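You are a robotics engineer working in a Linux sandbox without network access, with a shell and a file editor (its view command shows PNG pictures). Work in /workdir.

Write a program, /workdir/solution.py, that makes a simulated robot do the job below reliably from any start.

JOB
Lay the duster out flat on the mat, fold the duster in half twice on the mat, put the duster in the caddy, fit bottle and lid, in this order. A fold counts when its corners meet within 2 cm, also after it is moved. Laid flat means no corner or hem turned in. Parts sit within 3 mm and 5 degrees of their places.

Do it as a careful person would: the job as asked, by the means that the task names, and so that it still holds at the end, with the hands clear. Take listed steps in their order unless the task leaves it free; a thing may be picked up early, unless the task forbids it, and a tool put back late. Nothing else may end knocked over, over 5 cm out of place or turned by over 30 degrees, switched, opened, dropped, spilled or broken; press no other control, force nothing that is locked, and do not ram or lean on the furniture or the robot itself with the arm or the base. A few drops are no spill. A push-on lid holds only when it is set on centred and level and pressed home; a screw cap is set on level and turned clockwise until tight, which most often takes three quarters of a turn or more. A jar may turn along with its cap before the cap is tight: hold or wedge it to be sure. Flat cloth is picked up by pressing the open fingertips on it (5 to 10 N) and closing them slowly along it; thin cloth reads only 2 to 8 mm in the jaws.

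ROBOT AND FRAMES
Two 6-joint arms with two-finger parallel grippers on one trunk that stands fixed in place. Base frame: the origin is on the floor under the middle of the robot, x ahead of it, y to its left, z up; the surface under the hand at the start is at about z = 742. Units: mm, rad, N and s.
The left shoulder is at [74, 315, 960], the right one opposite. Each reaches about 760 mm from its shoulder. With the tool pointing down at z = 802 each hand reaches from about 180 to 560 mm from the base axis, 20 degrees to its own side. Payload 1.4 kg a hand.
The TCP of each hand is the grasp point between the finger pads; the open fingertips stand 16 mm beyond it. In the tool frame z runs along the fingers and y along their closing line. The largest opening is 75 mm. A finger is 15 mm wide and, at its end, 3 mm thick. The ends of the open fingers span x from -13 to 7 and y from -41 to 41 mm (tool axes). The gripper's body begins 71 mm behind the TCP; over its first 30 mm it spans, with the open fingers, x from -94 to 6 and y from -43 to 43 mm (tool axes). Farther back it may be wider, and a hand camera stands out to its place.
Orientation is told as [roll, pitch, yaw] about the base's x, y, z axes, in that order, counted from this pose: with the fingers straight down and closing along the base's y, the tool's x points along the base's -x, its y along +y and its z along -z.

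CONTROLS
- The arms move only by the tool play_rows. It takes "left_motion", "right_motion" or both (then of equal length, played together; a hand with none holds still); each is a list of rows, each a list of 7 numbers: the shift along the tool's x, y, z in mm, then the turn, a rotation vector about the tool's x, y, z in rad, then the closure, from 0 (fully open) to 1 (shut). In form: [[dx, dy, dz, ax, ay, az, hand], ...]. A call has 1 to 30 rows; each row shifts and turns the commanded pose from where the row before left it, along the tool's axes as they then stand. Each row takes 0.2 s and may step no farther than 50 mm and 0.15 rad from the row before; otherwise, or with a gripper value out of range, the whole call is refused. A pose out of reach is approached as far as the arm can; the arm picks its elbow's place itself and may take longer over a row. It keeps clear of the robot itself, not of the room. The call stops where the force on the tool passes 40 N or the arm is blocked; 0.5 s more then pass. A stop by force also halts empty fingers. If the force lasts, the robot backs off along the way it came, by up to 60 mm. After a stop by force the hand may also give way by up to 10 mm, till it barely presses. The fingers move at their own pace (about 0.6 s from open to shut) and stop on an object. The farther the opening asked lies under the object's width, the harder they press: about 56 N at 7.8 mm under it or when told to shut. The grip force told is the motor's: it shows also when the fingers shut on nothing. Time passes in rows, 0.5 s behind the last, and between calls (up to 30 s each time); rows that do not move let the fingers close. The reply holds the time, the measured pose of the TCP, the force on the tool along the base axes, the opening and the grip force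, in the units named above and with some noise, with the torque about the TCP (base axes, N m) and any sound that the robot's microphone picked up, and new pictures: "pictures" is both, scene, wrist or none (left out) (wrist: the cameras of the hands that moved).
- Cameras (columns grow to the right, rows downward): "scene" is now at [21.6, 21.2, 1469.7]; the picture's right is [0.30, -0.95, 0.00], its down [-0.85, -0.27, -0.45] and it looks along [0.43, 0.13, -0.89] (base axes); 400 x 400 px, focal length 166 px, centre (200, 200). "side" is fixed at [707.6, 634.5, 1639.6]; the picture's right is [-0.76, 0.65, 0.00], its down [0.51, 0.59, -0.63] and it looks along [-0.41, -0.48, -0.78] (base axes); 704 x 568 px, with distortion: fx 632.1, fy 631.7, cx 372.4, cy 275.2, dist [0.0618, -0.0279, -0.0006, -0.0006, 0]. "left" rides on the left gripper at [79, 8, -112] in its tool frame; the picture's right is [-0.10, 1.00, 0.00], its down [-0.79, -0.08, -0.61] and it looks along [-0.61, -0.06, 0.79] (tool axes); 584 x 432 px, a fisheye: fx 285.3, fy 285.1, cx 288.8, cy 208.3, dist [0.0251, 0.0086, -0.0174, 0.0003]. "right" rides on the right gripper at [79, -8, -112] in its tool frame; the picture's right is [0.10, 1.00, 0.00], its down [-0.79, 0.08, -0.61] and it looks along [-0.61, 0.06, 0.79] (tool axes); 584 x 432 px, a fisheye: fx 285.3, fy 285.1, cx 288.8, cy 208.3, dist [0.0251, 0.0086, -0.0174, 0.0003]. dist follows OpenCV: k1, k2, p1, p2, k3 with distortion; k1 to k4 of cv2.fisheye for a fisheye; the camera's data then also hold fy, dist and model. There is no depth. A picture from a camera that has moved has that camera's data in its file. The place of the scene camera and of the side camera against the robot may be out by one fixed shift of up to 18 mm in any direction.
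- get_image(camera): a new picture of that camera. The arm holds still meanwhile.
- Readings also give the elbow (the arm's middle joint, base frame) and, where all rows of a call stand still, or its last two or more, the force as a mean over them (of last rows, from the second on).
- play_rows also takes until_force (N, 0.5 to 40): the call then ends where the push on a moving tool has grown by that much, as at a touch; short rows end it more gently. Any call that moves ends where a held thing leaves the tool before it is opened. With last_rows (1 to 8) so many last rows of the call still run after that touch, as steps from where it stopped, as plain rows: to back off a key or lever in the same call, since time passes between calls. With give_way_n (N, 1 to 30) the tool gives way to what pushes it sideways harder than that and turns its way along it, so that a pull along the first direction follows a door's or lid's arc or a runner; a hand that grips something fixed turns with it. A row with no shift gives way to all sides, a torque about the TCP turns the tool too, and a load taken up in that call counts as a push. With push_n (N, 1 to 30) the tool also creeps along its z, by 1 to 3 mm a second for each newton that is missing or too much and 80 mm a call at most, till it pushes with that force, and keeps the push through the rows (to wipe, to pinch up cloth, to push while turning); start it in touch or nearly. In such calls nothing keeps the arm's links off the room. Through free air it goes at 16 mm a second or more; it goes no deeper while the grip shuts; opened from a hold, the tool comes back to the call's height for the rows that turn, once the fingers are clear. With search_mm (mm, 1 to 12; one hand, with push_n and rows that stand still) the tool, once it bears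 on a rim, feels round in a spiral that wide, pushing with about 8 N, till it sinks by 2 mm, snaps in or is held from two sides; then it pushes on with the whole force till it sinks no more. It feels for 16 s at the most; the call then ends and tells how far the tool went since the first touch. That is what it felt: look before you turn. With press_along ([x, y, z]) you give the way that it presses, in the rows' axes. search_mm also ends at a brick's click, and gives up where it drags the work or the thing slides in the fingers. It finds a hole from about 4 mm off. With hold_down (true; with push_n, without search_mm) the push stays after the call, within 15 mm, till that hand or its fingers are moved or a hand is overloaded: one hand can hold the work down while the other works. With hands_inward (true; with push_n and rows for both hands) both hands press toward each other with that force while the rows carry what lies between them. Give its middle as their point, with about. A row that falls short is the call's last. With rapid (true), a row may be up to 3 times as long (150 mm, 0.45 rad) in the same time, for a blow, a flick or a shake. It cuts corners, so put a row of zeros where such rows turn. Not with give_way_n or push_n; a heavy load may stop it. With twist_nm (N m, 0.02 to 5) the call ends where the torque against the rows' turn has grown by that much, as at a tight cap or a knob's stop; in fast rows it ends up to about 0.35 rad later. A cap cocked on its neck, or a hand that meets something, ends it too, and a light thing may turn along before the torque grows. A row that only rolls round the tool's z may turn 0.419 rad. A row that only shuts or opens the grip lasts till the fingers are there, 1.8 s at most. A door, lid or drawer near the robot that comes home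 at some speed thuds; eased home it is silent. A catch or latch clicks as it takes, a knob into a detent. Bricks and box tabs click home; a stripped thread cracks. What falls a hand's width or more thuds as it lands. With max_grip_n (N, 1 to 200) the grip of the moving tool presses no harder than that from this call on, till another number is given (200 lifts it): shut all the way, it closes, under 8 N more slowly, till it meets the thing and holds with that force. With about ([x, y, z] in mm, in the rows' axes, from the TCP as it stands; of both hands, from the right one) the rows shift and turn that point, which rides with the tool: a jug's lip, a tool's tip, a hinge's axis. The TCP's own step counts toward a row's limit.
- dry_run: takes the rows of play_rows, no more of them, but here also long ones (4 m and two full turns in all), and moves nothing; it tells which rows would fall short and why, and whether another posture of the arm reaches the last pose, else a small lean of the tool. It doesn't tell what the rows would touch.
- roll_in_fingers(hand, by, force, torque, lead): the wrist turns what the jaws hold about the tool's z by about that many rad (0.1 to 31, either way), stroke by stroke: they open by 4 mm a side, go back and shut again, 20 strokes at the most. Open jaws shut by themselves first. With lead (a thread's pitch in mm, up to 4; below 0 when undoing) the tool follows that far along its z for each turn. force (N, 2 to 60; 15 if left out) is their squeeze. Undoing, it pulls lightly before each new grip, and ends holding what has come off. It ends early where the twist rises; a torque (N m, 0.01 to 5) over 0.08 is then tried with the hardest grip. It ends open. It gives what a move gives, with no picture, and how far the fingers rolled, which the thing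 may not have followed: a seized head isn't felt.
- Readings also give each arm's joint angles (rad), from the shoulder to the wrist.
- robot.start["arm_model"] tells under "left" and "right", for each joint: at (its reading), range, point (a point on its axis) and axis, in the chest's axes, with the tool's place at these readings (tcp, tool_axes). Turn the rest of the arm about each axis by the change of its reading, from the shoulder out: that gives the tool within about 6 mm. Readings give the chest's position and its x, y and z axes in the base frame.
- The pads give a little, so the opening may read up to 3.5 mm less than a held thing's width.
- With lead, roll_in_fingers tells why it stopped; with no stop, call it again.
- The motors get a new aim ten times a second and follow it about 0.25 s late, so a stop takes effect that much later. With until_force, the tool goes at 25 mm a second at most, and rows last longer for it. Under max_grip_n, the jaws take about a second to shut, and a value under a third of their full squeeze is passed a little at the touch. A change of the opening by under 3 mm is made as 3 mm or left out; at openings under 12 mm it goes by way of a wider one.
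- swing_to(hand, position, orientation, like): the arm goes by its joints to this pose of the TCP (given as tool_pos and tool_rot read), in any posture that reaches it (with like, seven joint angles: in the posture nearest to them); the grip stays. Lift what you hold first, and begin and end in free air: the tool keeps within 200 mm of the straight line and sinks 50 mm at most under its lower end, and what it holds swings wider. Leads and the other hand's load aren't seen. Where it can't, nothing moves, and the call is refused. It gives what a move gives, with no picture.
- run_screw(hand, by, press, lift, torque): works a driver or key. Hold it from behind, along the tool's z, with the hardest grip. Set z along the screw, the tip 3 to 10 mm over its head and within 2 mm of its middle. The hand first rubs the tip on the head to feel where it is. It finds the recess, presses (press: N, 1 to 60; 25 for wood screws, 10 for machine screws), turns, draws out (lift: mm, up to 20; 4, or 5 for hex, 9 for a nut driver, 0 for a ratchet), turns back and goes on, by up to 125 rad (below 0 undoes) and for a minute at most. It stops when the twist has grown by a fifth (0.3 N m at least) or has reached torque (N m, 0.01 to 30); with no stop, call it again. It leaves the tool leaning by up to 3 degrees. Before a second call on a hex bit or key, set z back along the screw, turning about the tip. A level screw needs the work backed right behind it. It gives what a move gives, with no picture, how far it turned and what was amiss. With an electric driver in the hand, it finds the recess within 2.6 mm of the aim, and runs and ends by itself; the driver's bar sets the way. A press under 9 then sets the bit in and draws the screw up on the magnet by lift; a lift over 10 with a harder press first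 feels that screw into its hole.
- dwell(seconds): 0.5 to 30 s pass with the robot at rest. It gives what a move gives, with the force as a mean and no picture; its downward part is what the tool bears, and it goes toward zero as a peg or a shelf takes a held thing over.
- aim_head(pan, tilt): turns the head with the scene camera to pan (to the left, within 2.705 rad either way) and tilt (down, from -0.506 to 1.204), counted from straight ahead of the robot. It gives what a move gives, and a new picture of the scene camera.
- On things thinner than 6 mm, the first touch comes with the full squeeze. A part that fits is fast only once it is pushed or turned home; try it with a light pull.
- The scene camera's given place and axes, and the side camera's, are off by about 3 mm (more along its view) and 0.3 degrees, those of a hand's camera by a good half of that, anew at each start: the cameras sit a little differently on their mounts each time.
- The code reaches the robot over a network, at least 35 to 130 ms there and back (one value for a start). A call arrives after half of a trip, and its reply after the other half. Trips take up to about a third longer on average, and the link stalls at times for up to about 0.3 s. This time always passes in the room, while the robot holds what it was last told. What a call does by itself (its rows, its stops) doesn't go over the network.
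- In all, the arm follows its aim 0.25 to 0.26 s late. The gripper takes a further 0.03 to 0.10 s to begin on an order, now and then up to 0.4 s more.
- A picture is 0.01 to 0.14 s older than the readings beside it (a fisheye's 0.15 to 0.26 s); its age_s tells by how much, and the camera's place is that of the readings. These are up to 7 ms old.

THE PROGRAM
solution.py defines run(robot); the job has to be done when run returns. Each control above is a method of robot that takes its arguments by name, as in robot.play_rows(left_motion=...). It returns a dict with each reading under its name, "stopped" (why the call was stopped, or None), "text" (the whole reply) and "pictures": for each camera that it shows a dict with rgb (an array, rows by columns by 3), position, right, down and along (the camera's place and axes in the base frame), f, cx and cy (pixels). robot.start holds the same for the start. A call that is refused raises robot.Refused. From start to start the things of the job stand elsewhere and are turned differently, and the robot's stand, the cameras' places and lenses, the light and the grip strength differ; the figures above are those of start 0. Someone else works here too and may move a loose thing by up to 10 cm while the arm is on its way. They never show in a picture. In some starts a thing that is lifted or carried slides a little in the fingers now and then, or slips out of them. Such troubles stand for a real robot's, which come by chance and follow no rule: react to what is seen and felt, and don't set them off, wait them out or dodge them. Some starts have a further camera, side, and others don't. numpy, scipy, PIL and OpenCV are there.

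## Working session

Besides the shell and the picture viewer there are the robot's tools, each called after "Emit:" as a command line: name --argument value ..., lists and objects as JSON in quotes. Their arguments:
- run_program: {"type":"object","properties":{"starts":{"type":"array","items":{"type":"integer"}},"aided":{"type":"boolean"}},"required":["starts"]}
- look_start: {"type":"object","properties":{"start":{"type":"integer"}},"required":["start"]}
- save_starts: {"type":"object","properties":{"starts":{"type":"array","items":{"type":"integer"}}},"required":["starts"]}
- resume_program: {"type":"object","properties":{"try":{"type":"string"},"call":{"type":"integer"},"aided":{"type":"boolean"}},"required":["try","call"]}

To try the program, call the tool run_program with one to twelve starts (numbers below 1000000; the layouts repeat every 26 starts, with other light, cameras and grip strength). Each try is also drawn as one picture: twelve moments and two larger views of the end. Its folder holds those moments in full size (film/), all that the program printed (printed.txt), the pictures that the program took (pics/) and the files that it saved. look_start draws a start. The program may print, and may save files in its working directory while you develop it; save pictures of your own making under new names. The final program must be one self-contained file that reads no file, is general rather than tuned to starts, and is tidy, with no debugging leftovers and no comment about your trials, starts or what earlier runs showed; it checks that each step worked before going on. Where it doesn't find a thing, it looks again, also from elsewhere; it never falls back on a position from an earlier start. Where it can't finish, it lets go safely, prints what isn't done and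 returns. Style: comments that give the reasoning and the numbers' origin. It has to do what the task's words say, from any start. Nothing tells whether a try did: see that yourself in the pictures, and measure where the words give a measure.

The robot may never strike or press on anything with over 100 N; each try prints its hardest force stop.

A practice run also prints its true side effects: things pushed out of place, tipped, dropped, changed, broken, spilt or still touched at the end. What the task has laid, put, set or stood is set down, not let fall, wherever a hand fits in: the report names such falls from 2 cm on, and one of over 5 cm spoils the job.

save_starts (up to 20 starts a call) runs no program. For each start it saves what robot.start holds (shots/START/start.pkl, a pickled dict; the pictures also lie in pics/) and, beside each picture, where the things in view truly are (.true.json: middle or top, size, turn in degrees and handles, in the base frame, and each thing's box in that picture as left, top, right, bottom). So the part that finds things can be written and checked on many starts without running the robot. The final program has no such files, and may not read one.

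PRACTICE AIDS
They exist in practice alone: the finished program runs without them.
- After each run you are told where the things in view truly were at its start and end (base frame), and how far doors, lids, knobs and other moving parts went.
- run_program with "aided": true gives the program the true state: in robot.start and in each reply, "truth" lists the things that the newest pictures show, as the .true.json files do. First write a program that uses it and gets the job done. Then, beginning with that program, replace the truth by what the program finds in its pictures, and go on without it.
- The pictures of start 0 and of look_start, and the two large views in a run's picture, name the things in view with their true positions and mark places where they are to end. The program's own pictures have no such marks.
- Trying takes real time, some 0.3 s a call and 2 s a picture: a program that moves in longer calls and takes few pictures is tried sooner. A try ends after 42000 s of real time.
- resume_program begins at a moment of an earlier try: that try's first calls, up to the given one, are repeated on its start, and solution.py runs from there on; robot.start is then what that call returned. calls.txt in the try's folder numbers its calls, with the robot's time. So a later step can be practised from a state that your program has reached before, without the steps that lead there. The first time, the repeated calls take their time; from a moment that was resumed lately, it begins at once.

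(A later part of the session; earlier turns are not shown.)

```bash
cd /workdir; cat src/p03_arm.py
```

```text
# ----------------------------------------------------------------------------
# The arms: self-calibration on the mat, and moves that allow for friction
# ----------------------------------------------------------------------------

class Calibration:
    """Kalman filter for how an arm truly stands, given its readings.

    The readings are off by up to 6 degrees. Every hand picture that shows the
    mat's edges tells the camera's true pose, and so trains this model. All
    places in the program are thereby counted from the mat.

    Unknowns, as (mean, spread), from fits of this model to the arms:"""

    PRIOR = np.array(
        [(0, .015), (0, .02), (0, .02), (0, .05), (0, .05), (0, .06)]              # joint offsets, rad
        + [(.42, .15), (.08, .05), (.05, .05), (.07, .1), (.15, .1), (.12, .1)]    # twist per rad of lag
        + [(0, 1e-6), (.0008, .0005), (0, .0015), (.007, .004), (.008, .01), (.004, .01)]  # sag per N m
        + [(0, 1.5), (0, 1.5), (0, 4), (0, .003), (0, .003), (0, .003)]            # tool shift and turn
        + [(6, 14), (0, 14), (0, 5), (0, .008), (-.015, .008)])                    # base shift and lean
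    UNMODELLED = np.diag(np.square([0.8, 0.8, 0.6, 0.002, 0.002, 0.002]))          # what such fits leave

    def __init__(self, hand):
        self.hand = hand
        self.mean = self.PRIOR[:, 0].copy()
        self.cov = np.diag(self.PRIOR[:, 1] ** 2)

    def pose(self, q, lag):
        """The true TCP and tool axes, and how they change with the unknowns."""
        p, rot, points, axes = forward(self.hand, q)
        # Rough masses (kg) of the links and the hand; only the trend with posture matters.
        masses = [(1, points[1:3].mean(0), 1.2), (2, points[2:4].mean(0), 1.0),
                  (4, points[4], 0.85), (5, p - rot @ (30, 0, 95), 0.8)]
        load = 9.81e-3 * sum(m * (np.arange(6) <= link) * cross2(c - points, axes) for link, c, m in masses)
        m = self.mean
        p, rot, points, axes = forward(self.hand, q + m[:6] + m[6:12] * lag + m[12:18] * load)
        joints = np.vstack([np.cross(axes, p - points).T, axes.T])
        arm, lean = p + rot @ m[18:21] - points[0], turn([m[27], m[28], 0])
        base = np.vstack([np.c_[np.eye(3), np.cross(np.eye(3)[:2], arm).T], np.c_[np.zeros((3, 3)), np.eye(3)[:, :2]]])
        slope = np.hstack([joints, joints * lag, joints * load, np.kron(np.eye(2), rot), base])
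        return points[0] + m[24:27] + lean @ arm, lean @ rot @ turn(m[21:24]), slope

    def joints_for(self, p, rot):
        """The readings at which the tool truly has this pose."""
        aim_p, aim_rot = p, rot
        for _ in range(3):
            q = np.clip(inverse(self.hand, aim_p, aim_rot)[0], JOINT_MIN, JOINT_MAX)
            true_p, true_rot, _ = self.pose(q, np.zeros(6))
            read_p, read_rot = forward(self.hand, q)[:2]
            aim_p, aim_rot = p + read_p - true_p, rot @ true_rot.T @ read_rot
        return np.clip(inverse(self.hand, aim_p, aim_rot)[0], JOINT_MIN, JOINT_MAX)

    def correct(self, view, read, q, lag, mat):
        """Gives the view its true place, and the tool's as view.tool; learns from the mat's edges, if given."""
        p, rot, slope = self.pose(q, lag)
        offset, mount = read[1].T @ (view.p - read[0]), read[1].T @ view.rot
        rays = []
        if mat is not None:
            rays = view.rays(mat_border(view))
            rays = rays[np.abs(mat.outside(border_misfit(mat, MAT_Z, rays, p + rot @ offset, rot @ mount)[1])) < 90]
        spread = slope @ self.cov @ slope.T + self.UNMODELLED
        whiten = np.linalg.cholesky(np.linalg.inv(spread)).T
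        x, view.support = np.zeros(6), 0

        def misfit(x):
            tool = turn(x[3:]) @ rot
            return view.focal[0] * border_misfit(mat, MAT_Z, rays, p + x[:3] + tool @ offset, tool @ mount)[0]

        def slope_at(x):
            steps = np.diag([0.1] * 3 + [0.0003] * 3)
            return np.array([(misfit(x + s) - misfit(x - s)) / (2 * s.sum()) for s in steps]).T

        if len(rays) >= 30:
            # Neighbouring border points err together, so each counts as if good to 1 px only.
            first = np.clip(view.focal[0] * np.sqrt(np.trace(spread[3:, 3:])) + 2, 3, 25)
            for width in np.repeat(np.geomspace(first, 0.7, 5), 3):
                r, grad = misfit(x), slope_at(x)
                # What hides the mat gives false edges inside it, never outside.
                weight = 1 / (1 + (r / width / np.where(r > 0, 1 + width / 8, 1)) ** 2) ** 2 / max(width / 2, 1) ** 2
                info = grad.T @ (weight[:, None] * grad)
                pull = grad.T @ (weight * (grad @ x - r))
                x = np.linalg.solve(info + whiten.T @ whiten, pull)
            r = misfit(x)
            support = int(np.sum(np.abs(r) < 0.8))
            if support >= max(25, 0.4 * len(r)) and np.mean(r > 2.5) < 0.08 and norm(whiten @ x) < 7:
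                view.support = support
                gain = self.cov @ slope.T @ whiten.T @ whiten
                self.mean += gain @ x
                self.cov -= gain @ (spread - np.linalg.inv(info + whiten.T @ whiten)) @ gain.T
            else:
                x = np.zeros(6)
        view.tool = p + x[:3], turn(x[3:]) @ rot
        view.p, view.rot = view.tool[0] + view.tool[1] @ offset, view.tool[1] @ mount
        view.surprise = x


class Arm:
    # Friction leaves each joint about this far short of its command (readings against commands).
    FRICTION = np.array([0.005, 0.018, 0.016, 0.011, 0.010, 0.009])
    STIFFNESS = np.array([80.0, 80.0, 80.0, 10.0, 10.0, 10.0])   # N m / rad; agrees with the force readings

    def __init__(self, hand, reply):
        self.hand = hand
        self.calibration = Calibration(hand)
        self.closure = 0.0
        self.grip = None    # how it pinches the duster, while it does
        self.in_step = True     # whether the commanded pose is known exactly
        self.take(reply)
        self.anchor()

    def take(self, reply):
        rot = Rotation.from_euler("xyz", reply[self.hand + "_tool_rot"]).as_matrix() @ FINGERS_DOWN
        self.read = np.array(reply[self.hand + "_tool_pos"], float), rot
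        self.q = inverse(self.hand, *self.read)[0]
        self.width, self.joints = reply[self.hand + "_width"], list(reply[self.hand + "_joint angles"])
        self.squeeze = reply[self.hand + "_finger_force"]
        self.force = np.array(reply.get(self.hand + "_mean force", reply[self.hand + "_force"]), float)

    def anchor(self):
        """Takes the present readings for the commanded pose."""
        self.sent, self.aim, self.lead = self.read, self.q.copy(), np.zeros(6)
        self.goal, self.stance = self.pose(), None

    def lag(self):
        return np.clip(self.q - inverse(self.hand, *self.sent)[0], -0.04, 0.04)

    def pose(self):
        return self.calibration.pose(self.q, self.lag())[:2]

    def tips(self):
        p, rot = self.pose()
        return p + rot @ (-3, 0, TIP)

    def command(self, q):
        """Joint command that brings the arm to q: it leads by the friction, the way each joint goes."""
        step = q - self.aim
        moving = np.abs(step) > 0.0015
        self.lead = np.where(moving, np.sign(step) * self.FRICTION, self.lead)
        self.aim = np.where(moving, q, self.aim)
        return np.clip(q + self.lead, JOINT_MIN - 0.03, JOINT_MAX + 0.03)

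    def pushing(self, pose, force, point=(-3, 0, TIP)):
        """Joint command for a pose in which a point of the tool bears on something: it bends the soft joints just so far."""
        self.goal, q = pose, self.calibration.joints_for(*pose)
        p, rot, points, axes = forward(self.hand, q)
        return self.command(q + np.cross(axes, p + rot @ point - points) @ force / 1000 / self.STIFFNESS)

    def row_to(self, q, closure):
        p, rot = forward(self.hand, q)[:2]
        row = [*(self.sent[1].T @ (p - self.sent[0])), *turn_vector(self.sent[1].T @ rot), closure]
        self.sent = p, rot
        return [float(v) for v in row]


def rest_stance(hand):
    """Up and out to the side, out of the other hand's way and of the head's view."""
    return Stance((280, 400 * SIDE[hand], 965), 0, 0.15)


def raised(hand, p, rot):
    """This pose moved up over everything on the table, and inward where the reach asks for it."""
    inward = -at(along(bearing(hand, p)), 0)
    for back in range(0, 120, 15):
        higher = at(p, max(p[2], 915)) + back * inward
        if reaches(hand, higher, rot, spare=5, margin=0):
            return higher, rot
    return p, rot


def rows_needed(hand, q0, q1):
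    """A row may go 50 mm and 0.15 rad at most; the fastest eighth of the move sets the pace.

    Shoulder and elbow lift the arm's weight, and fall behind if asked for more than 0.1 rad a row."""
    poses = [forward(hand, q)[:2] for q in np.linspace(q0, q1, 9)]
    pace = max(max(norm(p1 - p0) / 46, norm(turn_vector(rot0.T @ rot1)) / 0.138)
               for (p0, rot0), (p1, rot1) in zip(poses, poses[1:]))
    return max(1, int(np.ceil(8 * pace)), int(np.ceil((np.abs(q1 - q0) / (.14, .1, .1, .16, .16, .16)).max())))


def straight(starts, legs):
    """Poses on straight lines from stance to stance; each leg is ({hand: stance}, mm to a row)."""
    paths = {hand: [] for hand in legs[0][0]}
    for goals, step in legs:
        # The yaw is counted from the arm's bearing, so it never passes the last joint's end stops.
        ends = {hand: [np.r_[s.tips, wrap(s.yaw - bearing(hand, s.tips)), s.pitch, s.roll] for s in (starts[hand], goal)]
                for hand, goal in goals.items()}
        count = int(np.ceil(max(max(norm((b - a)[:3]) / step, norm((b - a)[3:]) / 0.12, 1) for a, b in ends.values())))
        for hand, (a, b) in ends.items():
            paths[hand] += [Stance(x[:3], x[3] + bearing(hand, x), *x[4:]).pose(hand)
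                            for x in np.linspace(a, b, count + 1)[1:]]
        starts = goals
    return paths


class Rig:
    """Both arms and the cameras. Poses given to it are true ones: (TCP, tool axes)."""

    def __init__(self, robot):
        self.robot = robot
        self.arms = {hand: Arm(hand, robot.start) for hand in SIDE}
        self.mat = self.caddy = None
        self.floor = None   # the part of the mat that is clear of other things
        self.room = {}      # boxes to keep out of, by name, as (footprint, top)

    def take(self, reply):
        for arm in self.arms.values():
            arm.take(reply)
        return reply

    def angles(self, hand):
        return inverse(hand, *self.arms[hand].goal)[0]

    def room_gap(self, hand, q):
        """How clear one arm is of the table, the boxes and the robot's body."""
        shape = balls(hand, q)
        gaps = [body_gap(hand, q), (shape[1:, 2] - shape[1:, 3]).min() - MAT_Z]
        for square, top in self.room.values():
            gaps.append((np.hypot(square.distance(shape), np.maximum(shape[:, 2] - top, 0)) - shape[:, 3]).min())
        return min(gaps)

    def clearance(self, angles):
        """The least gap in mm with these hands at these joint angles, and the other as it stands."""
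        shapes = [balls(hand, angles[hand] if hand in angles else self.angles(hand)) for hand in SIDE]
        return min(gap(*shapes) - 12, *(self.room_gap(hand, q) for hand, q in angles.items()))

    def path_clearance(self, paths):
        return min(self.clearance({hand: inverse(hand, *pose)[0] for hand, pose in zip(paths, poses)})
                   for poses in zip(*paths.values()))

    def play(self, commands, still=0, **options):
        """Plays joint commands, given for each hand as a list of (angles, closure)."""
        steps = {hand: [] for hand in commands}
        last = {hand: inverse(hand, *self.arms[hand].sent)[0] for hand in commands}
        for step in zip(*commands.values()):
            parts = 1 if options.get("rapid") else max(rows_needed(hand, last[hand], q) for hand, (q, _) in zip(commands, step))
            for hand, (q, closure) in zip(commands, step):
                steps[hand] += [(between, closure) for between in np.linspace(last[hand], q, parts + 1)[1:]]
                last[hand], self.arms[hand].closure = q, closure
        for hand in commands:
            steps[hand] += [(last[hand], self.arms[hand].closure)] * still
        for first in range(0, len(steps[hand]), 30):
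            rows = {hand + "_motion": [self.arms[hand].row_to(*step) for step in steps[hand][first:first + 30]]
                    for hand in commands}
            reply = self.take(self.robot.play_rows(**rows, **options))
            # A row that falls short ends the call as well, but is told under a name of its own.
            stopped = reply["stopped"] or next((name for name in reply if "out of reach" in name), None)
            if not stopped:
                continue
            say('SHORT', [reply[n] for n in reply if 'out of reach' in n]) #DEV
            for hand, arm in self.arms.items():     # after a stop the robot commands the pose that it measures
                arm.sent, arm.in_step = arm.read if hand in commands else arm.sent, False
            if "left the tool" not in stopped or any(self.arms[hand].grip is None for hand in commands):
                for hand in commands:
                    self.arms[hand].anchor()
                raise Knocked(stopped)
            # Cloth that shifts between closing jaws stops a call too, so go on; the caller checks its grip.
            row = re.search(r"row (\d+)", stopped)
            done = min(first + (int(row.group(1)) if row else 30), len(steps[hand]) - 1)
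            return self.play({hand: steps[hand][done:] for hand in commands}, **options)

    def fall_into_step(self, hand):
        """Rows only shift the commanded pose. After a call was cut short, this tells the robot the pose itself."""
        arm = self.arms[hand]
        angles = Rotation.from_matrix(arm.sent[1] @ FINGERS_DOWN).as_euler("xyz")
        try:
            before = arm.read[0] #DEV
            self.take(self.robot.swing_to(hand=hand, position=arm.sent[0].tolist(), orientation=angles.tolist(), like=arm.joints))
            say('INSTEP', hand, arm.read[0] - before) #DEV
            arm.in_step = True
        except self.robot.Refused as refusal:
            print("swing_to:", refusal)

    def follow(self, paths, still=0, **options):
        """Goes through the poses of each hand's path by the joints, a row or more to each."""
        commands = {}
        for hand, path in paths.items():
            arm = self.arms[hand]
            commands[hand] = [(arm.command(arm.calibration.joints_for(*pose)), arm.closure) for pose in path]
            arm.goal = path[-1]
        self.play(commands, still, **options)

    def swing(self, goals, still=0):
        """By the joints to these poses or stances, round about if the straight way is not clear."""
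        poses = {hand: goal.pose(hand) if isinstance(goal, Stance) else goal for hand, goal in goals.items()}
        now = {hand: self.arms[hand].goal for hand in goals}
        rest = {hand: rest_stance(hand).pose(hand) for hand in goals}
        risen, above = ({hand: raised(hand, *where[hand]) for hand in goals} for where in (now, poses))
        routes = [[], [above], [risen], [risen, above]]
        routes += [[risen, {**risen, hand: above[hand]}, above] for hand in goals]
        routes += [[risen, rest, {**rest, hand: above[hand]}, above] for hand in goals]

        def least_gap(route):
            stops = [np.array([inverse(hand, *stop[hand])[0] for hand in goals]) for stop in [now] + route + [poses]]
            return min(self.clearance(dict(zip(goals, q))) for a, b in zip(stops, stops[1:]) for q in np.linspace(a, b, 12))

        enough = min(5, *(self.path_clearance({hand: [end[hand]] for hand in goals}) - 3 for end in (now, poses)))
        route = next((route for route in routes if least_gap(route) >= enough), None)
        if route is None:
            route = max(routes, key=least_gap)
            if least_gap(route) < enough - 25:   # more than the balls and boxes have to spare
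                raise Failed("no clear way for the arm")
        for hand, goal in goals.items():
            self.arms[hand].stance = goal if isinstance(goal, Stance) else None
        self.follow({hand: [stop[hand] for stop in route + [poses]] for hand in goals}, still)
        for hand in goals:
            if not self.arms[hand].in_step:
                self.fall_into_step(hand)
                self.follow({hand: [poses[hand]]}, still)

    def line(self, *legs, still=0, **options):
        """Straight from stance to stance; each leg is ({hand: stance}, mm to a row)."""
        paths = straight({hand: arm.stance for hand, arm in self.arms.items()}, legs)
        for hand, stance in legs[-1][0].items():
            self.arms[hand].stance = stance
        self.follow(paths, still, **options)

    def shifted(self, hands, shift):
        return {hand: self.arms[hand].stance.moved(shift) for hand in hands}

    def press(self, hands, force, still=1):
        """Leans the fingertips on what is under them."""
        self.play({hand: [(self.arms[hand].pushing(self.arms[hand].goal, -share * force * UP), self.arms[hand].closure)
                          for share in (0.5, 1)] for hand in hands}, still)

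    def rub(self, shifts, widths, force, rows, still=1):
        """Slides the hands by these shifts with a downward force, while the jaws go to these openings."""
        commands = {}
        for hand, shift in shifts.items():
            arm = self.arms[hand]
            closures = np.linspace(arm.closure, 1 - widths[hand] / OPENING, rows + 1)[1:]
            # Small steps under 12 mm would go by way of a wider opening, so that part is one step.
            closures[:-1] = np.minimum(closures[:-1], 0.8)
            start, step, commands[hand] = arm.stance, arm.grip.step * (closures[-1] > 0.9), []
            for row, closure in enumerate(closures, 1):
                arm.stance = start.moved(shift * row / rows)
                if step:
                    arm.stance.roll = np.arcsin(step / max(OPENING * (1 - closure), 10 + 1.5 * abs(step)))
                # A row that only works the jaws may last 1.8 s; with a hair of roll it lasts 0.2 s.
                hair = (0, 0, 0, 0, 0, 0.002 * ((rows - row) % 2))
                commands[hand].append((arm.pushing(arm.stance.pose(hand), -force * UP) + hair, float(closure)))
        self.play(commands, still)

    def settle(self, hands, within=2.0, tries=3):
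        """Takes out what friction has left between each hand and its goal."""
        for _ in range(tries):
            commands = {}
            for hand in hands:
                arm = self.arms[hand]
                p, rot = arm.pose()
                if norm(p - arm.goal[0]) + 100 * norm(turn_vector(rot @ arm.goal[1].T)) <= within + 0.5:
                    continue
                error = arm.calibration.joints_for(*arm.goal) - arm.calibration.joints_for(p, rot)
                lead, way = inverse(hand, *arm.sent)[0] - arm.q, np.sign(error)
                # A joint that is pushed the right way already needs the rest of the way on top;
                # one that must turn back needs its friction the other way as well.
                moving = np.abs(error) > np.array([1, 1, 1, 2, 2, 4]) * 0.001
                arm.lead = np.where(moving, way * np.maximum(way * lead, 0.85 * Arm.FRICTION), lead)
                arm.aim = arm.q + error * moving
                commands[hand] = [(arm.aim + arm.lead, arm.closure)]
            if not commands:
                return
            self.play(commands, still=1)

    def grip(self, widths, still=0, **options):
        """Moves the jaws to these openings; the row lasts until they are there."""
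        self.play({hand: [(inverse(hand, *self.arms[hand].sent)[0], 1 - width / OPENING)]
                   for hand, width in widths.items()}, still, **options)

    def look(self, hand, learn=True):
        """A picture from a hand at rest, with its true place. learn=False leaves the calibration alone."""
        arm = self.arms[hand]
        for _ in range(4):
            view = View(self.robot.get_image(camera=hand)["pictures"][hand])
            # A picture is older than its given place, so it is of use only if the arm had come to rest.
            if norm(view.p - arm.read[0] - arm.read[1] @ hand_camera(hand)[0]) < 2.5:
                break
            say('stale', norm(view.p - arm.read[0] - arm.read[1] @ hand_camera(hand)[0])) #DEV
            self.take(self.robot.dwell(seconds=0.5))
        arm.calibration.correct(view, arm.read, arm.q, arm.lag(), self.mat if learn else None)
        rows, cols = view.rgb.shape[:2]
        covered = behind_gripper(np.stack(np.meshgrid(np.arange(cols), np.arange(rows)), -1), arm.width).astype(np.uint8)
        for *centre, radius in balls(OTHER[hand], self.angles(OTHER[hand])):
            size = view.focal[0] * (radius + 15) / max(norm(centre - view.p), 100)
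            cv2.circle(covered, tuple(int(x) for x in view.project(centre)[0]), int(size), 1, -1)
        view.covered = covered > 0
        return view
```

```bash
cd /workdir; cat src/p04_looking.py src/p06_cloth_sight.py
```

```text
# ----------------------------------------------------------------------------
# Looking
# ----------------------------------------------------------------------------

def scene_view(rig, target):
    """A picture from the head, turned to the target."""
    pan = np.clip(heading(target), -2.7, 2.7)
    tilt = np.clip(np.arctan2(1470 - MAT_Z, norm(target[:2]) - 20), 0, 1.2)   # the head is at z = 1470
    return View(rig.take(rig.robot.aim_head(pan=float(pan), tilt=float(tilt)))["pictures"]["scene"])


def find_mat(view):
    """The mat in a picture from the head, or None."""
    for part in blobs(view.blue(), 300):
        points = view.on_plane(np.argwhere(part)[:, ::-1], MAT_Z)[:, :2]
        centre, size, angle = cv2.minAreaRect(points.astype(np.float32))
        if np.abs(np.array(size) / (2 * MAT_HALF) - 1).max() > 0.15:
            continue
        border = view.on_plane(mat_border(view), MAT_Z)
        first = np.r_[centre, wrap(np.radians(angle), np.pi / 2)]
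        border = border[np.abs(Square(first[:2], first[2], MAT_HALF).outside(border)) < 25]
        if len(border) > 60:
            fit = least_squares(lambda x: Square(x[:2], x[2], MAT_HALF).outside(border), first,
                                loss="soft_l1", f_scale=3, x_scale=[1, 1, 0.005]).x
            return Square(fit[:2], fit[2], MAT_HALF)
    return None


def viewpoint(rig, hand, points, distance, unlike=(), divide=None):
    """A pose from which the hand's camera sees these points steeply and past its shut fingers.

    With `divide`, the arm keeps to its own side of that y, for the other's sake."""
    offset, mount = hand_camera(hand)
    points, now = np.reshape(points, (-1, 3)), rig.angles(hand)
    centre, best = points.mean(0), (np.inf, None)
    home, rng = bearing(hand, centre), np.random.default_rng(0)
    for _ in range(5000):
        rot = turn(rng.uniform(-0.2, 1.0) * at(along(home - np.pi / 2), 0)) @ \
            facing(home + rng.uniform(-2.0, 2.0), rng.uniform(-0.7, 0.3))
        sight = rot @ mount @ unit([rng.uniform(-0.6, 0.6), rng.uniform(-0.5, -0.1), 1])
        eye = centre - sight * distance * rng.uniform(0.85, 1.2)
        p = eye - rot @ offset
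        if sight[2] > -0.7 or not reaches(hand, p, rot):
            continue
        c = (points - eye) @ rot @ mount
        radius = np.hypot(c[:, 0], c[:, 1]) + 1e-9
        uv = (289, 208) + 285 * c[:, :2] * (np.arctan2(radius, c[:, 2]) / radius)[:, None]
        seen = (uv[:, 1] > 12) & (np.hypot(*(uv - (289, 208)).T) < 275) & ~behind_gripper(uv, 0)
        q = inverse(hand, p, rot)[0]
        cost = 8 * (1 - seen.mean()) + 3 * (1 + sight[2]) + abs(norm(eye - centre) / distance - 1)
        cost += 0.1 * np.abs(q - now).max() + sum(max(0.0, 1.5 - norm(eye - v.p) / 100) for v in unlike)
        if cost >= best[0]:
            continue
        shape = balls(hand, q)
        if divide is None:
            apart = gap(shape, balls(OTHER[hand], rig.angles(OTHER[hand])))
        else:
            apart = 2 * (SIDE[hand] * (shape[:, 1] - divide) - shape[:, 3]).min()
        if apart > 30 and rig.room_gap(hand, q) > 20:
            best = cost, (p, rot)
    if best[1] is None:
        raise Failed("the %s hand finds no place to look from" % hand)
    return best[1]


def park(rig, hands, still=0):
    goals = {hand: rest_stance(hand) for hand in hands
             if norm(rig.arms[hand].goal[0] - rest_stance(hand).pose(hand)[0]) > 1}
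    if goals:
        rig.swing(goals, still)


def look_at(rig, hands, points, distance, unlike=()):
    """Moves these empty hands to good viewpoints and takes a picture with each."""
    divide = float(np.clip(np.mean(points, axis=0)[1], -20, 80)) if len(hands) == 2 else None
    poses = {hand: viewpoint(rig, hand, points, distance, unlike, divide) for hand in hands}
    for hand in hands:
        rig.arms[hand].closure = 1.0
    rig.swing(poses, still=3)
    return [rig.look(hand) for hand in hands]


def spread_over(square, z, count=5):
    grid = np.linspace(-1, 1, count)
    return np.array([at(square.place(square.half * np.array([a, b])), z) for a in grid for b in grid])


def leaflet_boxes(mat, foot):
    """The leaflet stands behind the job's things and leans back; it is 265 mm high."""
    return {"leaflet's foot": (Square(mat.place((foot + 530, 0)), mat.yaw, 500), 830.0),
            "leaflet's top": (Square(mat.place((foot + 585, 0)), mat.yaw, 500), 1010.0)}


def calibrate(rig):
    """Finds the mat, then lets each hand see it from several sides until its pictures hold no surprise."""
    park(rig, SIDE, still=1)
    for target in ((430, 50), (430, 300), (430, -250), (700, 0)):
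        rig.mat = find_mat(scene_view(rig, np.array(target, float)))
        if rig.mat is not None:
            break
    else:
        raise Failed("the mat was not found")
    # Until the things are found, the hands keep above the tallest of them, the bottle.
    rig.room = {"things": (Square(rig.mat.centre, 0, 2000), 846.0), **leaflet_boxes(rig.mat, MAT_HALF)}
    seen, agreed = [], dict.fromkeys(SIDE, 0)
    for _ in range(6):
        seen = seen[-4:] + look_at(rig, SIDE, spread_over(rig.mat, MAT_Z), 430, unlike=seen)
        for hand, view in zip(SIDE, seen[-2:]):
            if view.support < 100 or (agreed[hand] and norm(view.surprise[:3]) > 16):
                rig.arms[hand].calibration, agreed[hand] = Calibration(hand), 0
            else:
                agreed[hand] += 1
        if min(agreed.values()) >= 2:
            break
    else:
        raise Failed("the hands do not see the mat's edges")
    # The head's camera may be out by 18 mm. That now shows as a shift of both arms'
    # bases; moving the mat instead keeps the sums about reach right.
    shift = np.mean([arm.calibration.mean[24:26] for arm in rig.arms.values()], axis=0)
    rig.mat.centre -= shift
    for arm in rig.arms.values():
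        arm.calibration.mean[24:26] -= shift
        arm.goal = arm.pose()


# ----------------------------------------------------------------------------
# Seeing the duster
# ----------------------------------------------------------------------------

DUSTER = 295.0          # its side, as it measures when flat
CLOTH_Z = MAT_Z + 2     # where its hems lie


def borders(mask, origin):
    """The outer border of each part of a map: anticlockwise, a point to each mm."""
    contours, _ = cv2.findContours(mask.astype(np.uint8), cv2.RETR_EXTERNAL, cv2.CHAIN_APPROX_NONE)
    for contour in sorted(contours, key=cv2.contourArea, reverse=True):
        if cv2.contourArea(contour) < 300:
            break
        points = ndimage.gaussian_filter1d(contour[:, 0, ::-1] + origin, 1.0, axis=0, mode="wrap")
        if np.sum(cross2(points, np.roll(points, -1, axis=0))) < 0:
            points = points[::-1]
        points = np.vstack([points, points[:1]])
        way = np.r_[0, np.cumsum(np.linalg.norm(np.diff(points, axis=0), axis=1))]
        yield np.c_[tuple(np.interp(np.arange(0, way[-1]), way, points[:, k]) for k in (0, 1))]


class Spot:
    """A point of the duster's outline, the way out of the cloth there, and where it was seen from."""

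    def __init__(self, tip, out, eye):
        self.tip, self.out, self.eye = at(tip, CLOTH_Z), out, eye


class Corner(Spot):
    """A point that juts out of the duster's outline."""

    def __init__(self, border, index, eye):
        steps, ways, feet, self.runs, self.hems = np.arange(1, 200), [], [], [], []
        for side in (1, -1):
            edge = border[(index + side * steps) % len(border)]
            foot, way = edge[4:24].mean(0), unit(edge[14:24].mean(0) - edge[4:14].mean(0))
            straight = (np.abs(cross2(way, edge - foot)) < 2 + 0.08 * steps) & ((edge - foot) @ way > 0.9 * steps - 20)
            self.runs.append(int(np.argmin(np.r_[straight, False])))
            self.hems.append(edge)
            ways.append(way)
            feet.append(foot)
        self.ways = ways    # along its two hems; the cloth is on the first one's left and the second one's right
        self.angle = float(np.arccos(np.clip(ways[0] @ ways[1], -1, 1)))
        super().__init__(border[index], unit([ways[0][1] - ways[1][1], ways[1][0] - ways[0][0]] - ways[0] - ways[1]), eye)
        self.apex = feet[0] + ways[0] * cross2(feet[1] - feet[0], ways[1]) / max(cross2(ways[0], ways[1]), 0.1)
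        self.blunt = norm(self.apex - border[index])
        self.creases = 0.0

    def hem_spot(self, hem, distance):
        edge = self.hems[hem]
        way = unit(edge[distance + 20] - edge[distance - 20])
        return Spot(edge[distance], left_of(way) * (1 if hem else -1), self.eye)

    def rate(self):
        """0 to 1: how much it looks like a true corner that lies free.

        Those are square, sharp, smooth, and their hems run straight for a while.
        A fold that meets a hem looks much the same, but shows a crease or a round tip."""
        square = 0.25 + 0.75 * min(ramp(self.angle, 2.3, 1.75), 0.5 + 0.5 * ramp(self.angle, 0.8, 1.25))
        sharp = 0.3 + 0.7 * ramp(self.blunt * np.sin(self.angle / 2), 5.5, 2.5)
        free = 0.25 + 0.45 * ramp(min(self.runs), 20, 60) + 0.3 * ramp(max(self.runs), 40, 130)
        self.quality = square * sharp * free * (0.45 + 0.55 * ramp(self.creases, 0.05, 0.02))


class Sighting:
    """The duster in one picture, as a map of the mat's plane with 1 mm to a cell."""

    def __init__(self, view, centre, half):
        cells = np.arange(-half, half + 1.0)
        grid = np.stack(np.meshgrid(centre[0] + cells, centre[1] + cells, [CLOTH_Z], indexing="ij"), -1)[:, :, 0]
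        uv = view.project(grid).reshape(len(cells), len(cells), 2).astype(np.float32)

        def mapped(image):
            return cv2.remap(image.astype(np.float32), uv, None, cv2.INTER_LINEAR)

        self.origin, inside = grid[0, 0, :2], view.inside(uv)
        self.cloth = inside & (mapped(view.yellowness()) > 0.11)
        self.hidden = ~inside | (mapped(view.covered & ~view.yellow() & ~view.blue()) > 0.5)
        self.hidden &= ndimage.binary_dilation(ndimage.binary_erosion(self.hidden, iterations=3), iterations=4)
        self.blind = ndimage.binary_dilation(self.hidden, iterations=4)
        self.cloth = ndimage.binary_fill_holes(self.cloth)
        shade = cv2.GaussianBlur(np.log(mapped(view.smooth[..., :2].sum(2)) + 10), (0, 0), 1.5)
        slope = np.hypot(*np.gradient(shade))
        within = ndimage.binary_erosion(self.cloth, iterations=6)
        self.corners = []
        for border in borders(self.cloth, self.origin):
            ahead, behind = np.roll(border, -14, axis=0) - border, border - np.roll(border, 14, axis=0)
            bend = np.arctan2(cross2(behind, ahead), np.sum(behind * ahead, axis=1))
            for index in np.flatnonzero((bend > 0.5) & (bend == ndimage.maximum_filter1d(bend, 25, mode="wrap"))):
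                if self.blind[self.cell(border[(index + np.arange(-10, 11)) % len(border)])].any():
                    continue
                corner = Corner(border, index, view.p)
                near = within & (np.linalg.norm(grid - corner.tip, axis=2) < 42)
                corner.creases = float(np.percentile(slope[near], 95)) if near.any() else 1.0
                corner.rate()
                self.corners.append(corner)

    def cell(self, points):
        index = np.clip(np.round(np.asarray(points)[..., :2] - self.origin).astype(int), 0, len(self.cloth) - 1)
        return index[..., 0], index[..., 1]


def meeting(eyes, points):
    """Where the rays from the eyes through the points pass nearest to each other, and by how much they miss."""
    across = [np.eye(3) - np.outer(*[unit(p - eye)] * 2) for eye, p in zip(eyes, points)]
    spot = np.linalg.solve(sum(across) + 1e-9 * np.eye(3), sum(a @ eye for a, eye in zip(across, eyes)))
    return spot, 2 * max(norm(a @ (spot - eye)) for a, eye in zip(across, eyes))


class Duster:
    """What one or two pictures tell of the duster: outline, area and corners."""

    def __init__(self, views, centre, half=MAT_HALF + 90):
        sightings = [Sighting(view, centre, half) for view in views]
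        # A raised part hides some mat behind it, but another piece for each camera.
        mask = np.any([s.cloth for s in sightings], axis=0) & np.all([s.cloth | s.blind for s in sightings], axis=0)
        parts = blobs(mask, 2500)
        if not parts:
            raise Failed("the duster was not found")
        first, last, self.eye = sightings[0], sightings[-1], views[0].p
        self.border = next(borders(parts[0], first.origin))
        self.spread = parts[0].sum() / DUSTER**2
        self.centre = np.argwhere(parts[0]).mean(0) + first.origin
        self.unseen = int(np.sum(first.blind[first.cell(self.border)] & last.blind[last.cell(self.border)]))
        self.corners, left_over = [], sorted(last.corners if last is not first else [], key=lambda c: -c.quality)
        for corner in sorted(first.corners, key=lambda c: -c.quality):
            for twin in left_over:
                spot, miss = meeting((corner.eye, twin.eye), (corner.tip, twin.tip))
                if miss < 6 and MAT_Z - 10 < spot[2] < MAT_Z + 50 and corner.out @ twin.out > 0.7:
                    left_over.remove(twin)
                    corner.tip, corner.out = spot, unit(corner.out + twin.out)
                    # What stands off the mat mostly has other layers under it.
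                    corner.quality = (corner.quality + twin.quality) / 2 * (0.5 + 0.5 * ramp(spot[2], 775, 752))
                    break
            else:
                corner.quality *= 0.9 if last is first or last.blind[last.cell(corner.tip)] else 0.4
            self.corners.append(corner)
        for corner in left_over:
            corner.quality *= 0.9 if first.blind[first.cell(corner.tip)] else 0.4
        self.corners = [c for c in self.corners + left_over
                        if np.linalg.norm(self.border - c.tip[:2], axis=1).min() < 22]
        self.corners.sort(key=lambda c: -c.quality)

    def rectangle(self, way):
        """The rectangle that its outline follows best, with its first axis nearest to this direction."""
        centre, size, angle = cv2.minAreaRect(self.border.astype(np.float32))
        turns = int(np.round(wrap(heading(way) - np.radians(angle)) / (np.pi / 2)))
        first = np.r_[centre, np.radians(angle) + turns * np.pi / 2, np.roll(size, turns) / 2]
        x = least_squares(lambda x: Square(x[:2], x[2], x[3:]).outside(self.border), first,
                          loss="soft_l1", f_scale=2, x_scale=[1, 1, 0.01, 1, 1]).x
        return Square(x[:2], x[2], x[3:])

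    def bulge(self, a, b):
        """How far the outline strays from the straight line between two of its points."""
        i, j = sorted(int(np.argmin(np.linalg.norm(self.border - p[:2], axis=1))) for p in (a, b))
        arcs = self.border[i:j + 1], np.vstack([self.border[j:], self.border[:i + 1]])
        return min(float(np.abs(cross2(unit((b - a)[:2]), arc - a[:2])).max()) for arc in arcs)
```

```bash
cd /workdir; cat src/p07_pinching.py
```

```text
# ----------------------------------------------------------------------------
# Pinching the duster
# ----------------------------------------------------------------------------

PRESS = 6.0         # N; the task says 5 to 10
HELD = 0.9          # empty jaws read 0, one doubled layer about 1.6 mm
# Ways to pinch a corner, closing along one of its hems: how far the jaws' middle is along
# that hem and in from it, and their opening. The next is tried when one gets no hold.
PINCHES = [(23, 14, 40), (39, 16, 44), (31, 14, 48)]
PITCHES = sorted(np.arange(-0.5, 0.81, 0.1), key=abs)
SHUT = 0.0


def survey(rig, hands, square, distance=420):
    """Looks at the duster where it should be, and again from elsewhere if part of it is hidden."""
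    duster, views = None, []
    for _ in range(3):
        views += look_at(rig, hands, spread_over(square, MAT_Z), distance, unlike=views)
        try:
            duster = Duster(views[-len(hands):], rig.mat.centre)
        except Failed:
            square, distance = rig.mat, 480
            continue
        if duster.unseen < 15 or len(hands) == 1:
            break
        square = Square(duster.centre, 0, np.abs(duster.border - duster.centre).max())
    if duster is None:
        raise Failed("the duster was not found on the mat")
    return duster


def stances_at(rig, hand, tips, yaws, pitches=PITCHES):
    """Ways to set both fingertips down at this place at about one of these yaws, as (cost, stance), the best first.

    Far places need the hand swung forward, which works only when it faces away from its shoulder."""
    found, home = [], bearing(hand, tips)
    wanted = wrap(np.array(yaws) - home)
    for yaw in {*np.clip(wanted[:, None] + (0, 0.2, -0.2, 0.45, -0.45, 0.8, -0.8), -1.8, 1.8).ravel()}:
        for pitch in pitches:
            # A swung hand stands on one edge of its fingers, which should be the one at this place.
            edge = at(5 * np.clip(pitch / 0.15, -1, 1) * along(home + yaw), 6 * abs(np.sin(pitch)))
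            stance = Stance(tips + edge, home + yaw, pitch)
            pose = stance.leant(hand, 0)
            if (reaches(hand, *pose, spare=20) and reaches(hand, *stance.moved(25 * UP).leant(hand, 0))
                    and rig.room_gap(hand, inverse(hand, *pose)[0]) > 0):
                found.append((2.5 * np.abs(yaw - wanted).min() + 0.8 * abs(pitch), stance))
                break
    return sorted(found, key=lambda f: f[0])


class Grip:
    """A hand's way of pinching the duster by a spot of its outline.

    The hand shifts by `draw` while the jaws shut, so that the finger on the
    side of the duster's body stays put and only the other one gathers cloth."""

    def __init__(self, spot, stance, bite, draw, cost, layers=0):
        self.spot, self.bite, self.cost = spot, bite, cost
        self.draw = float(draw @ left_of(along(stance.yaw)))
        # With one finger on the mat and one on so many layers, the hand is rolled to touch with both.
        self.step = 2.0 * layers * np.sign(self.draw)
        self.stance = Stance(stance.tips + layers * UP, stance.yaw, stance.pitch, np.arcsin(self.step / bite))

    def shift(self, stance):
        return at(self.draw * left_of(along(stance.yaw)), 0)

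    def shut(self):
        return self.stance.moved(self.shift(self.stance))

    def overhang(self, way):
        """How far the spot lies beyond the shut jaws in this direction, as the cloth lay."""
        return float((self.spot.tip - self.shut().tips)[:2] @ way)


def grips_at(rig, hand, spot, offset, closing, bite, drawn=False, cost=0.0, layers=0):
    """Grips at an offset from the spot that close along a direction, the best first."""
    tips = at(spot.tip[:2] + offset, MAT_Z)
    if any(box.distance(tips) < bite / 2 + 8 for box, _ in rig.room.values()):
        return []
    return [Grip(spot, stance, bite, drawn * bite / 2 * closing, cost + more, layers)
            for more, stance in stances_at(rig, hand, tips, heading(closing) + np.array([-0.5, 0.5]) * np.pi)]


def spot_grips(rig, hand, spot, style, toward=None):
    """Grips for a corner or a point of a hem, the best first; `toward` is the way to the other hand.

    The weave bends easily only along the hems, so the jaws close along one: if they can,
    across the way to the other hand, as the ridge in them would else run on as a long pleat."""
    reach, inset, bite = PINCHES[style % len(PINCHES)]
    if not isinstance(spot, Corner):
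        return grips_at(rig, hand, spot, -inset * spot.out, left_of(spot.out), bite)
    if spot.angle < 1.1:    # several layers rolled to a point
        return grips_at(rig, hand, spot, -32 * spot.out, left_of(spot.out), 45)
    grips = []
    for way, run, side in zip(spot.ways, spot.runs, (1, -1)):
        offset = (reach + inset * max(1 / np.tan(spot.angle), 0)) * way + side * inset * left_of(way)
        cost = 0.6 * ramp(run, 70, 30) + (0 if toward is None else 2.5 * abs(way @ unit(toward)))
        grips += grips_at(rig, hand, spot, offset, way, bite, drawn=True, cost=cost)
    return sorted(grips, key=lambda grip: grip.cost)


def holding(rig):
    return [hand for hand, arm in rig.arms.items() if arm.closure > 0.96 and HELD < arm.width - (1 - arm.closure) * OPENING < 24]


def find_again(view, spot):
    """How far from where it was seen before a close look shows the spot; None if the duster is not there."""
    sighting, shifts = Sighting(view, spot.tip, 90), []
    if isinstance(spot, Corner):
        for other in sighting.corners:
            point, miss = meeting((spot.eye, other.eye), (spot.tip, other.tip))
            level = view.on_plane(view.project(other.tip), spot.tip[2])[0]
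            # Two looks from much the same side don't tell the height.
            crossed = norm(np.cross(unit(point - spot.eye), unit(point - other.eye))) > 0.35
            tip = point if crossed and miss < 5 and MAT_Z - 4 < point[2] < MAT_Z + 40 else level
            if other.out @ spot.out > 0.6 and norm(tip[:2] - spot.tip[:2]) < 24:
                shifts.append(at(tip - spot.tip, 0))
    else:
        steps = np.arange(-20.0, 21.0)
        cells = sighting.cell(spot.tip[:2] + np.outer(steps, spot.out))
        cloth = sighting.cloth[cells]
        edges = np.flatnonzero(cloth[:-1] & ~cloth[1:] & ~sighting.blind[cells][1:])
        shifts = [at(steps[edge] * spot.out, 0) for edge in edges]
    if shifts:
        return min(shifts, key=norm)
    inner, outer = (sighting.cell(spot.tip[:2] + reach * spot.out) for reach in (-14, 25))
    return np.zeros(3) if (sighting.cloth | sighting.hidden)[inner] and not sighting.cloth[outer] else None


def pinch(rig, grips, force=PRESS, lift=30):
    """Pinches up the duster with {hand: grip}, and tells which hands got hold of it.

    Someone may have moved it while the arm was on its way, so each hand looks again from close by."""
    for hand, grip in grips.items():
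        rig.arms[hand].closure, rig.arms[hand].grip = 1 - grip.bite / OPENING, grip
    rig.swing({hand: grip.stance.moved(at(-(12 + 60 * max(grip.stance.pitch, 0)) * along(grip.stance.yaw), 75))
               for hand, grip in grips.items()}, still=3)
    shifts = {hand: find_again(rig.look(hand), grip.spot) for hand, grip in grips.items()}
    if any(shift is None for shift in shifts.values()):
        say('not there', shifts) #DEV
        return []

    def over(height):
        return {hand: grip.stance.moved(shifts[hand] + at(-max(grip.stance.pitch, 0) * max(height - 12, 0) * along(grip.stance.yaw), height))
                for hand, grip in grips.items()}

    rig.line((over(40), 25), (over(12), 14), still=1)
    rig.settle(grips, tries=1)
    rig.line((over(2), 10))
    rig.press(grips, force)
    dev_pinch(rig, grips, shifts) #DEV
    rig.rub({hand: grip.shift(grip.stance) for hand, grip in grips.items()}, dict.fromkeys(grips, SHUT), force, 6, still=2)
    say('shut', [rig.arms[h].width for h in grips], [rig.arms[h].squeeze for h in grips]) #DEV
    rig.line((rig.shifted(grips, 10 * UP), 8), (rig.shifted(grips, lift * UP), 15))
    say('lifted', [rig.arms[h].width - SHUT for h in grips]) #DEV
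    return [hand for hand in grips if hand in holding(rig)]


def take_hold(rig, grips, style):
    """Pinches; a hand that misses tries the other ways of pinching its spot."""
    pinch(rig, grips)
    for hand, grip in grips.items():
        for other in range(style + 1, style + len(PINCHES)):
            if hand in holding(rig):
                break
            # Like the first in yaw, as the way on was planned with that.
            choices = [g for g in spot_grips(rig, hand, grip.spot, other) if rig.path_clearance({hand: [g.shut().pose(hand)]}) > 0]
            if choices:
                pinch(rig, {hand: min(choices, key=lambda g: g.cost + abs(wrap(g.stance.yaw - grip.stance.yaw)))})
    return holding(rig)


def let_go(rig, hands, wider=22):
    """Opens on the mat as the pinch closed, and further, which smooths its ridge out again; then rises."""
    arms = {hand: rig.arms[hand] for hand in hands}
    widths = {hand: min(arm.grip.bite + wider, OPENING) for hand, arm in arms.items()}
    rig.press(hands, 2.5)
    rig.rub({hand: -arm.grip.shift(arm.stance) * widths[hand] / arm.grip.bite for hand, arm in arms.items()}, widths, 2.5, 7)
    dev_look(rig, hands, 'opened') #DEV
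    rig.line((rig.shifted(hands, 20 * UP), 10), (rig.shifted(hands, 100 * UP), 40))


class TwoHands:
    """Both hands on the duster, to be moved and turned as one."""

    def __init__(self, stances):
        self.stances = stances
        left, right = stances["left"].tips, stances["right"].tips
        self.width, self.middle, self.line = norm(left - right), (left + right)[:2] / 2, heading(left - right)

    def yaw(self, hand, place, twist):
        """The hand's yaw, counted from its bearing, when it has turned along with the duster."""
        stance = self.stances[hand]
        home = bearing(hand, stance.tips)
        return wrap(stance.yaw - home) + twist + home - bearing(hand, place)

    def over(self, middle, height, twist, width):
        places = {hand: middle + side * along(self.line + twist) * width / 2 for hand, side in SIDE.items()}
        return {hand: Stance(at(place, MAT_Z + height), bearing(hand, place) + np.clip(self.yaw(hand, place, twist), -1.8, 1.8))
                for hand, place in places.items()}


def retreat(rig):
    """After a knock or a failed step: lets go, and gets both hands up and away."""
    for _ in range(3):
        try:
            rig.grip(dict.fromkeys(SIDE, 55), still=2, max_grip_n=200)
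            rig.follow({hand: [raised(hand, *arm.goal)] for hand, arm in rig.arms.items()})
            park(rig, SIDE)
            return
        except Failed as failure:
            print("while backing off:", failure)
```

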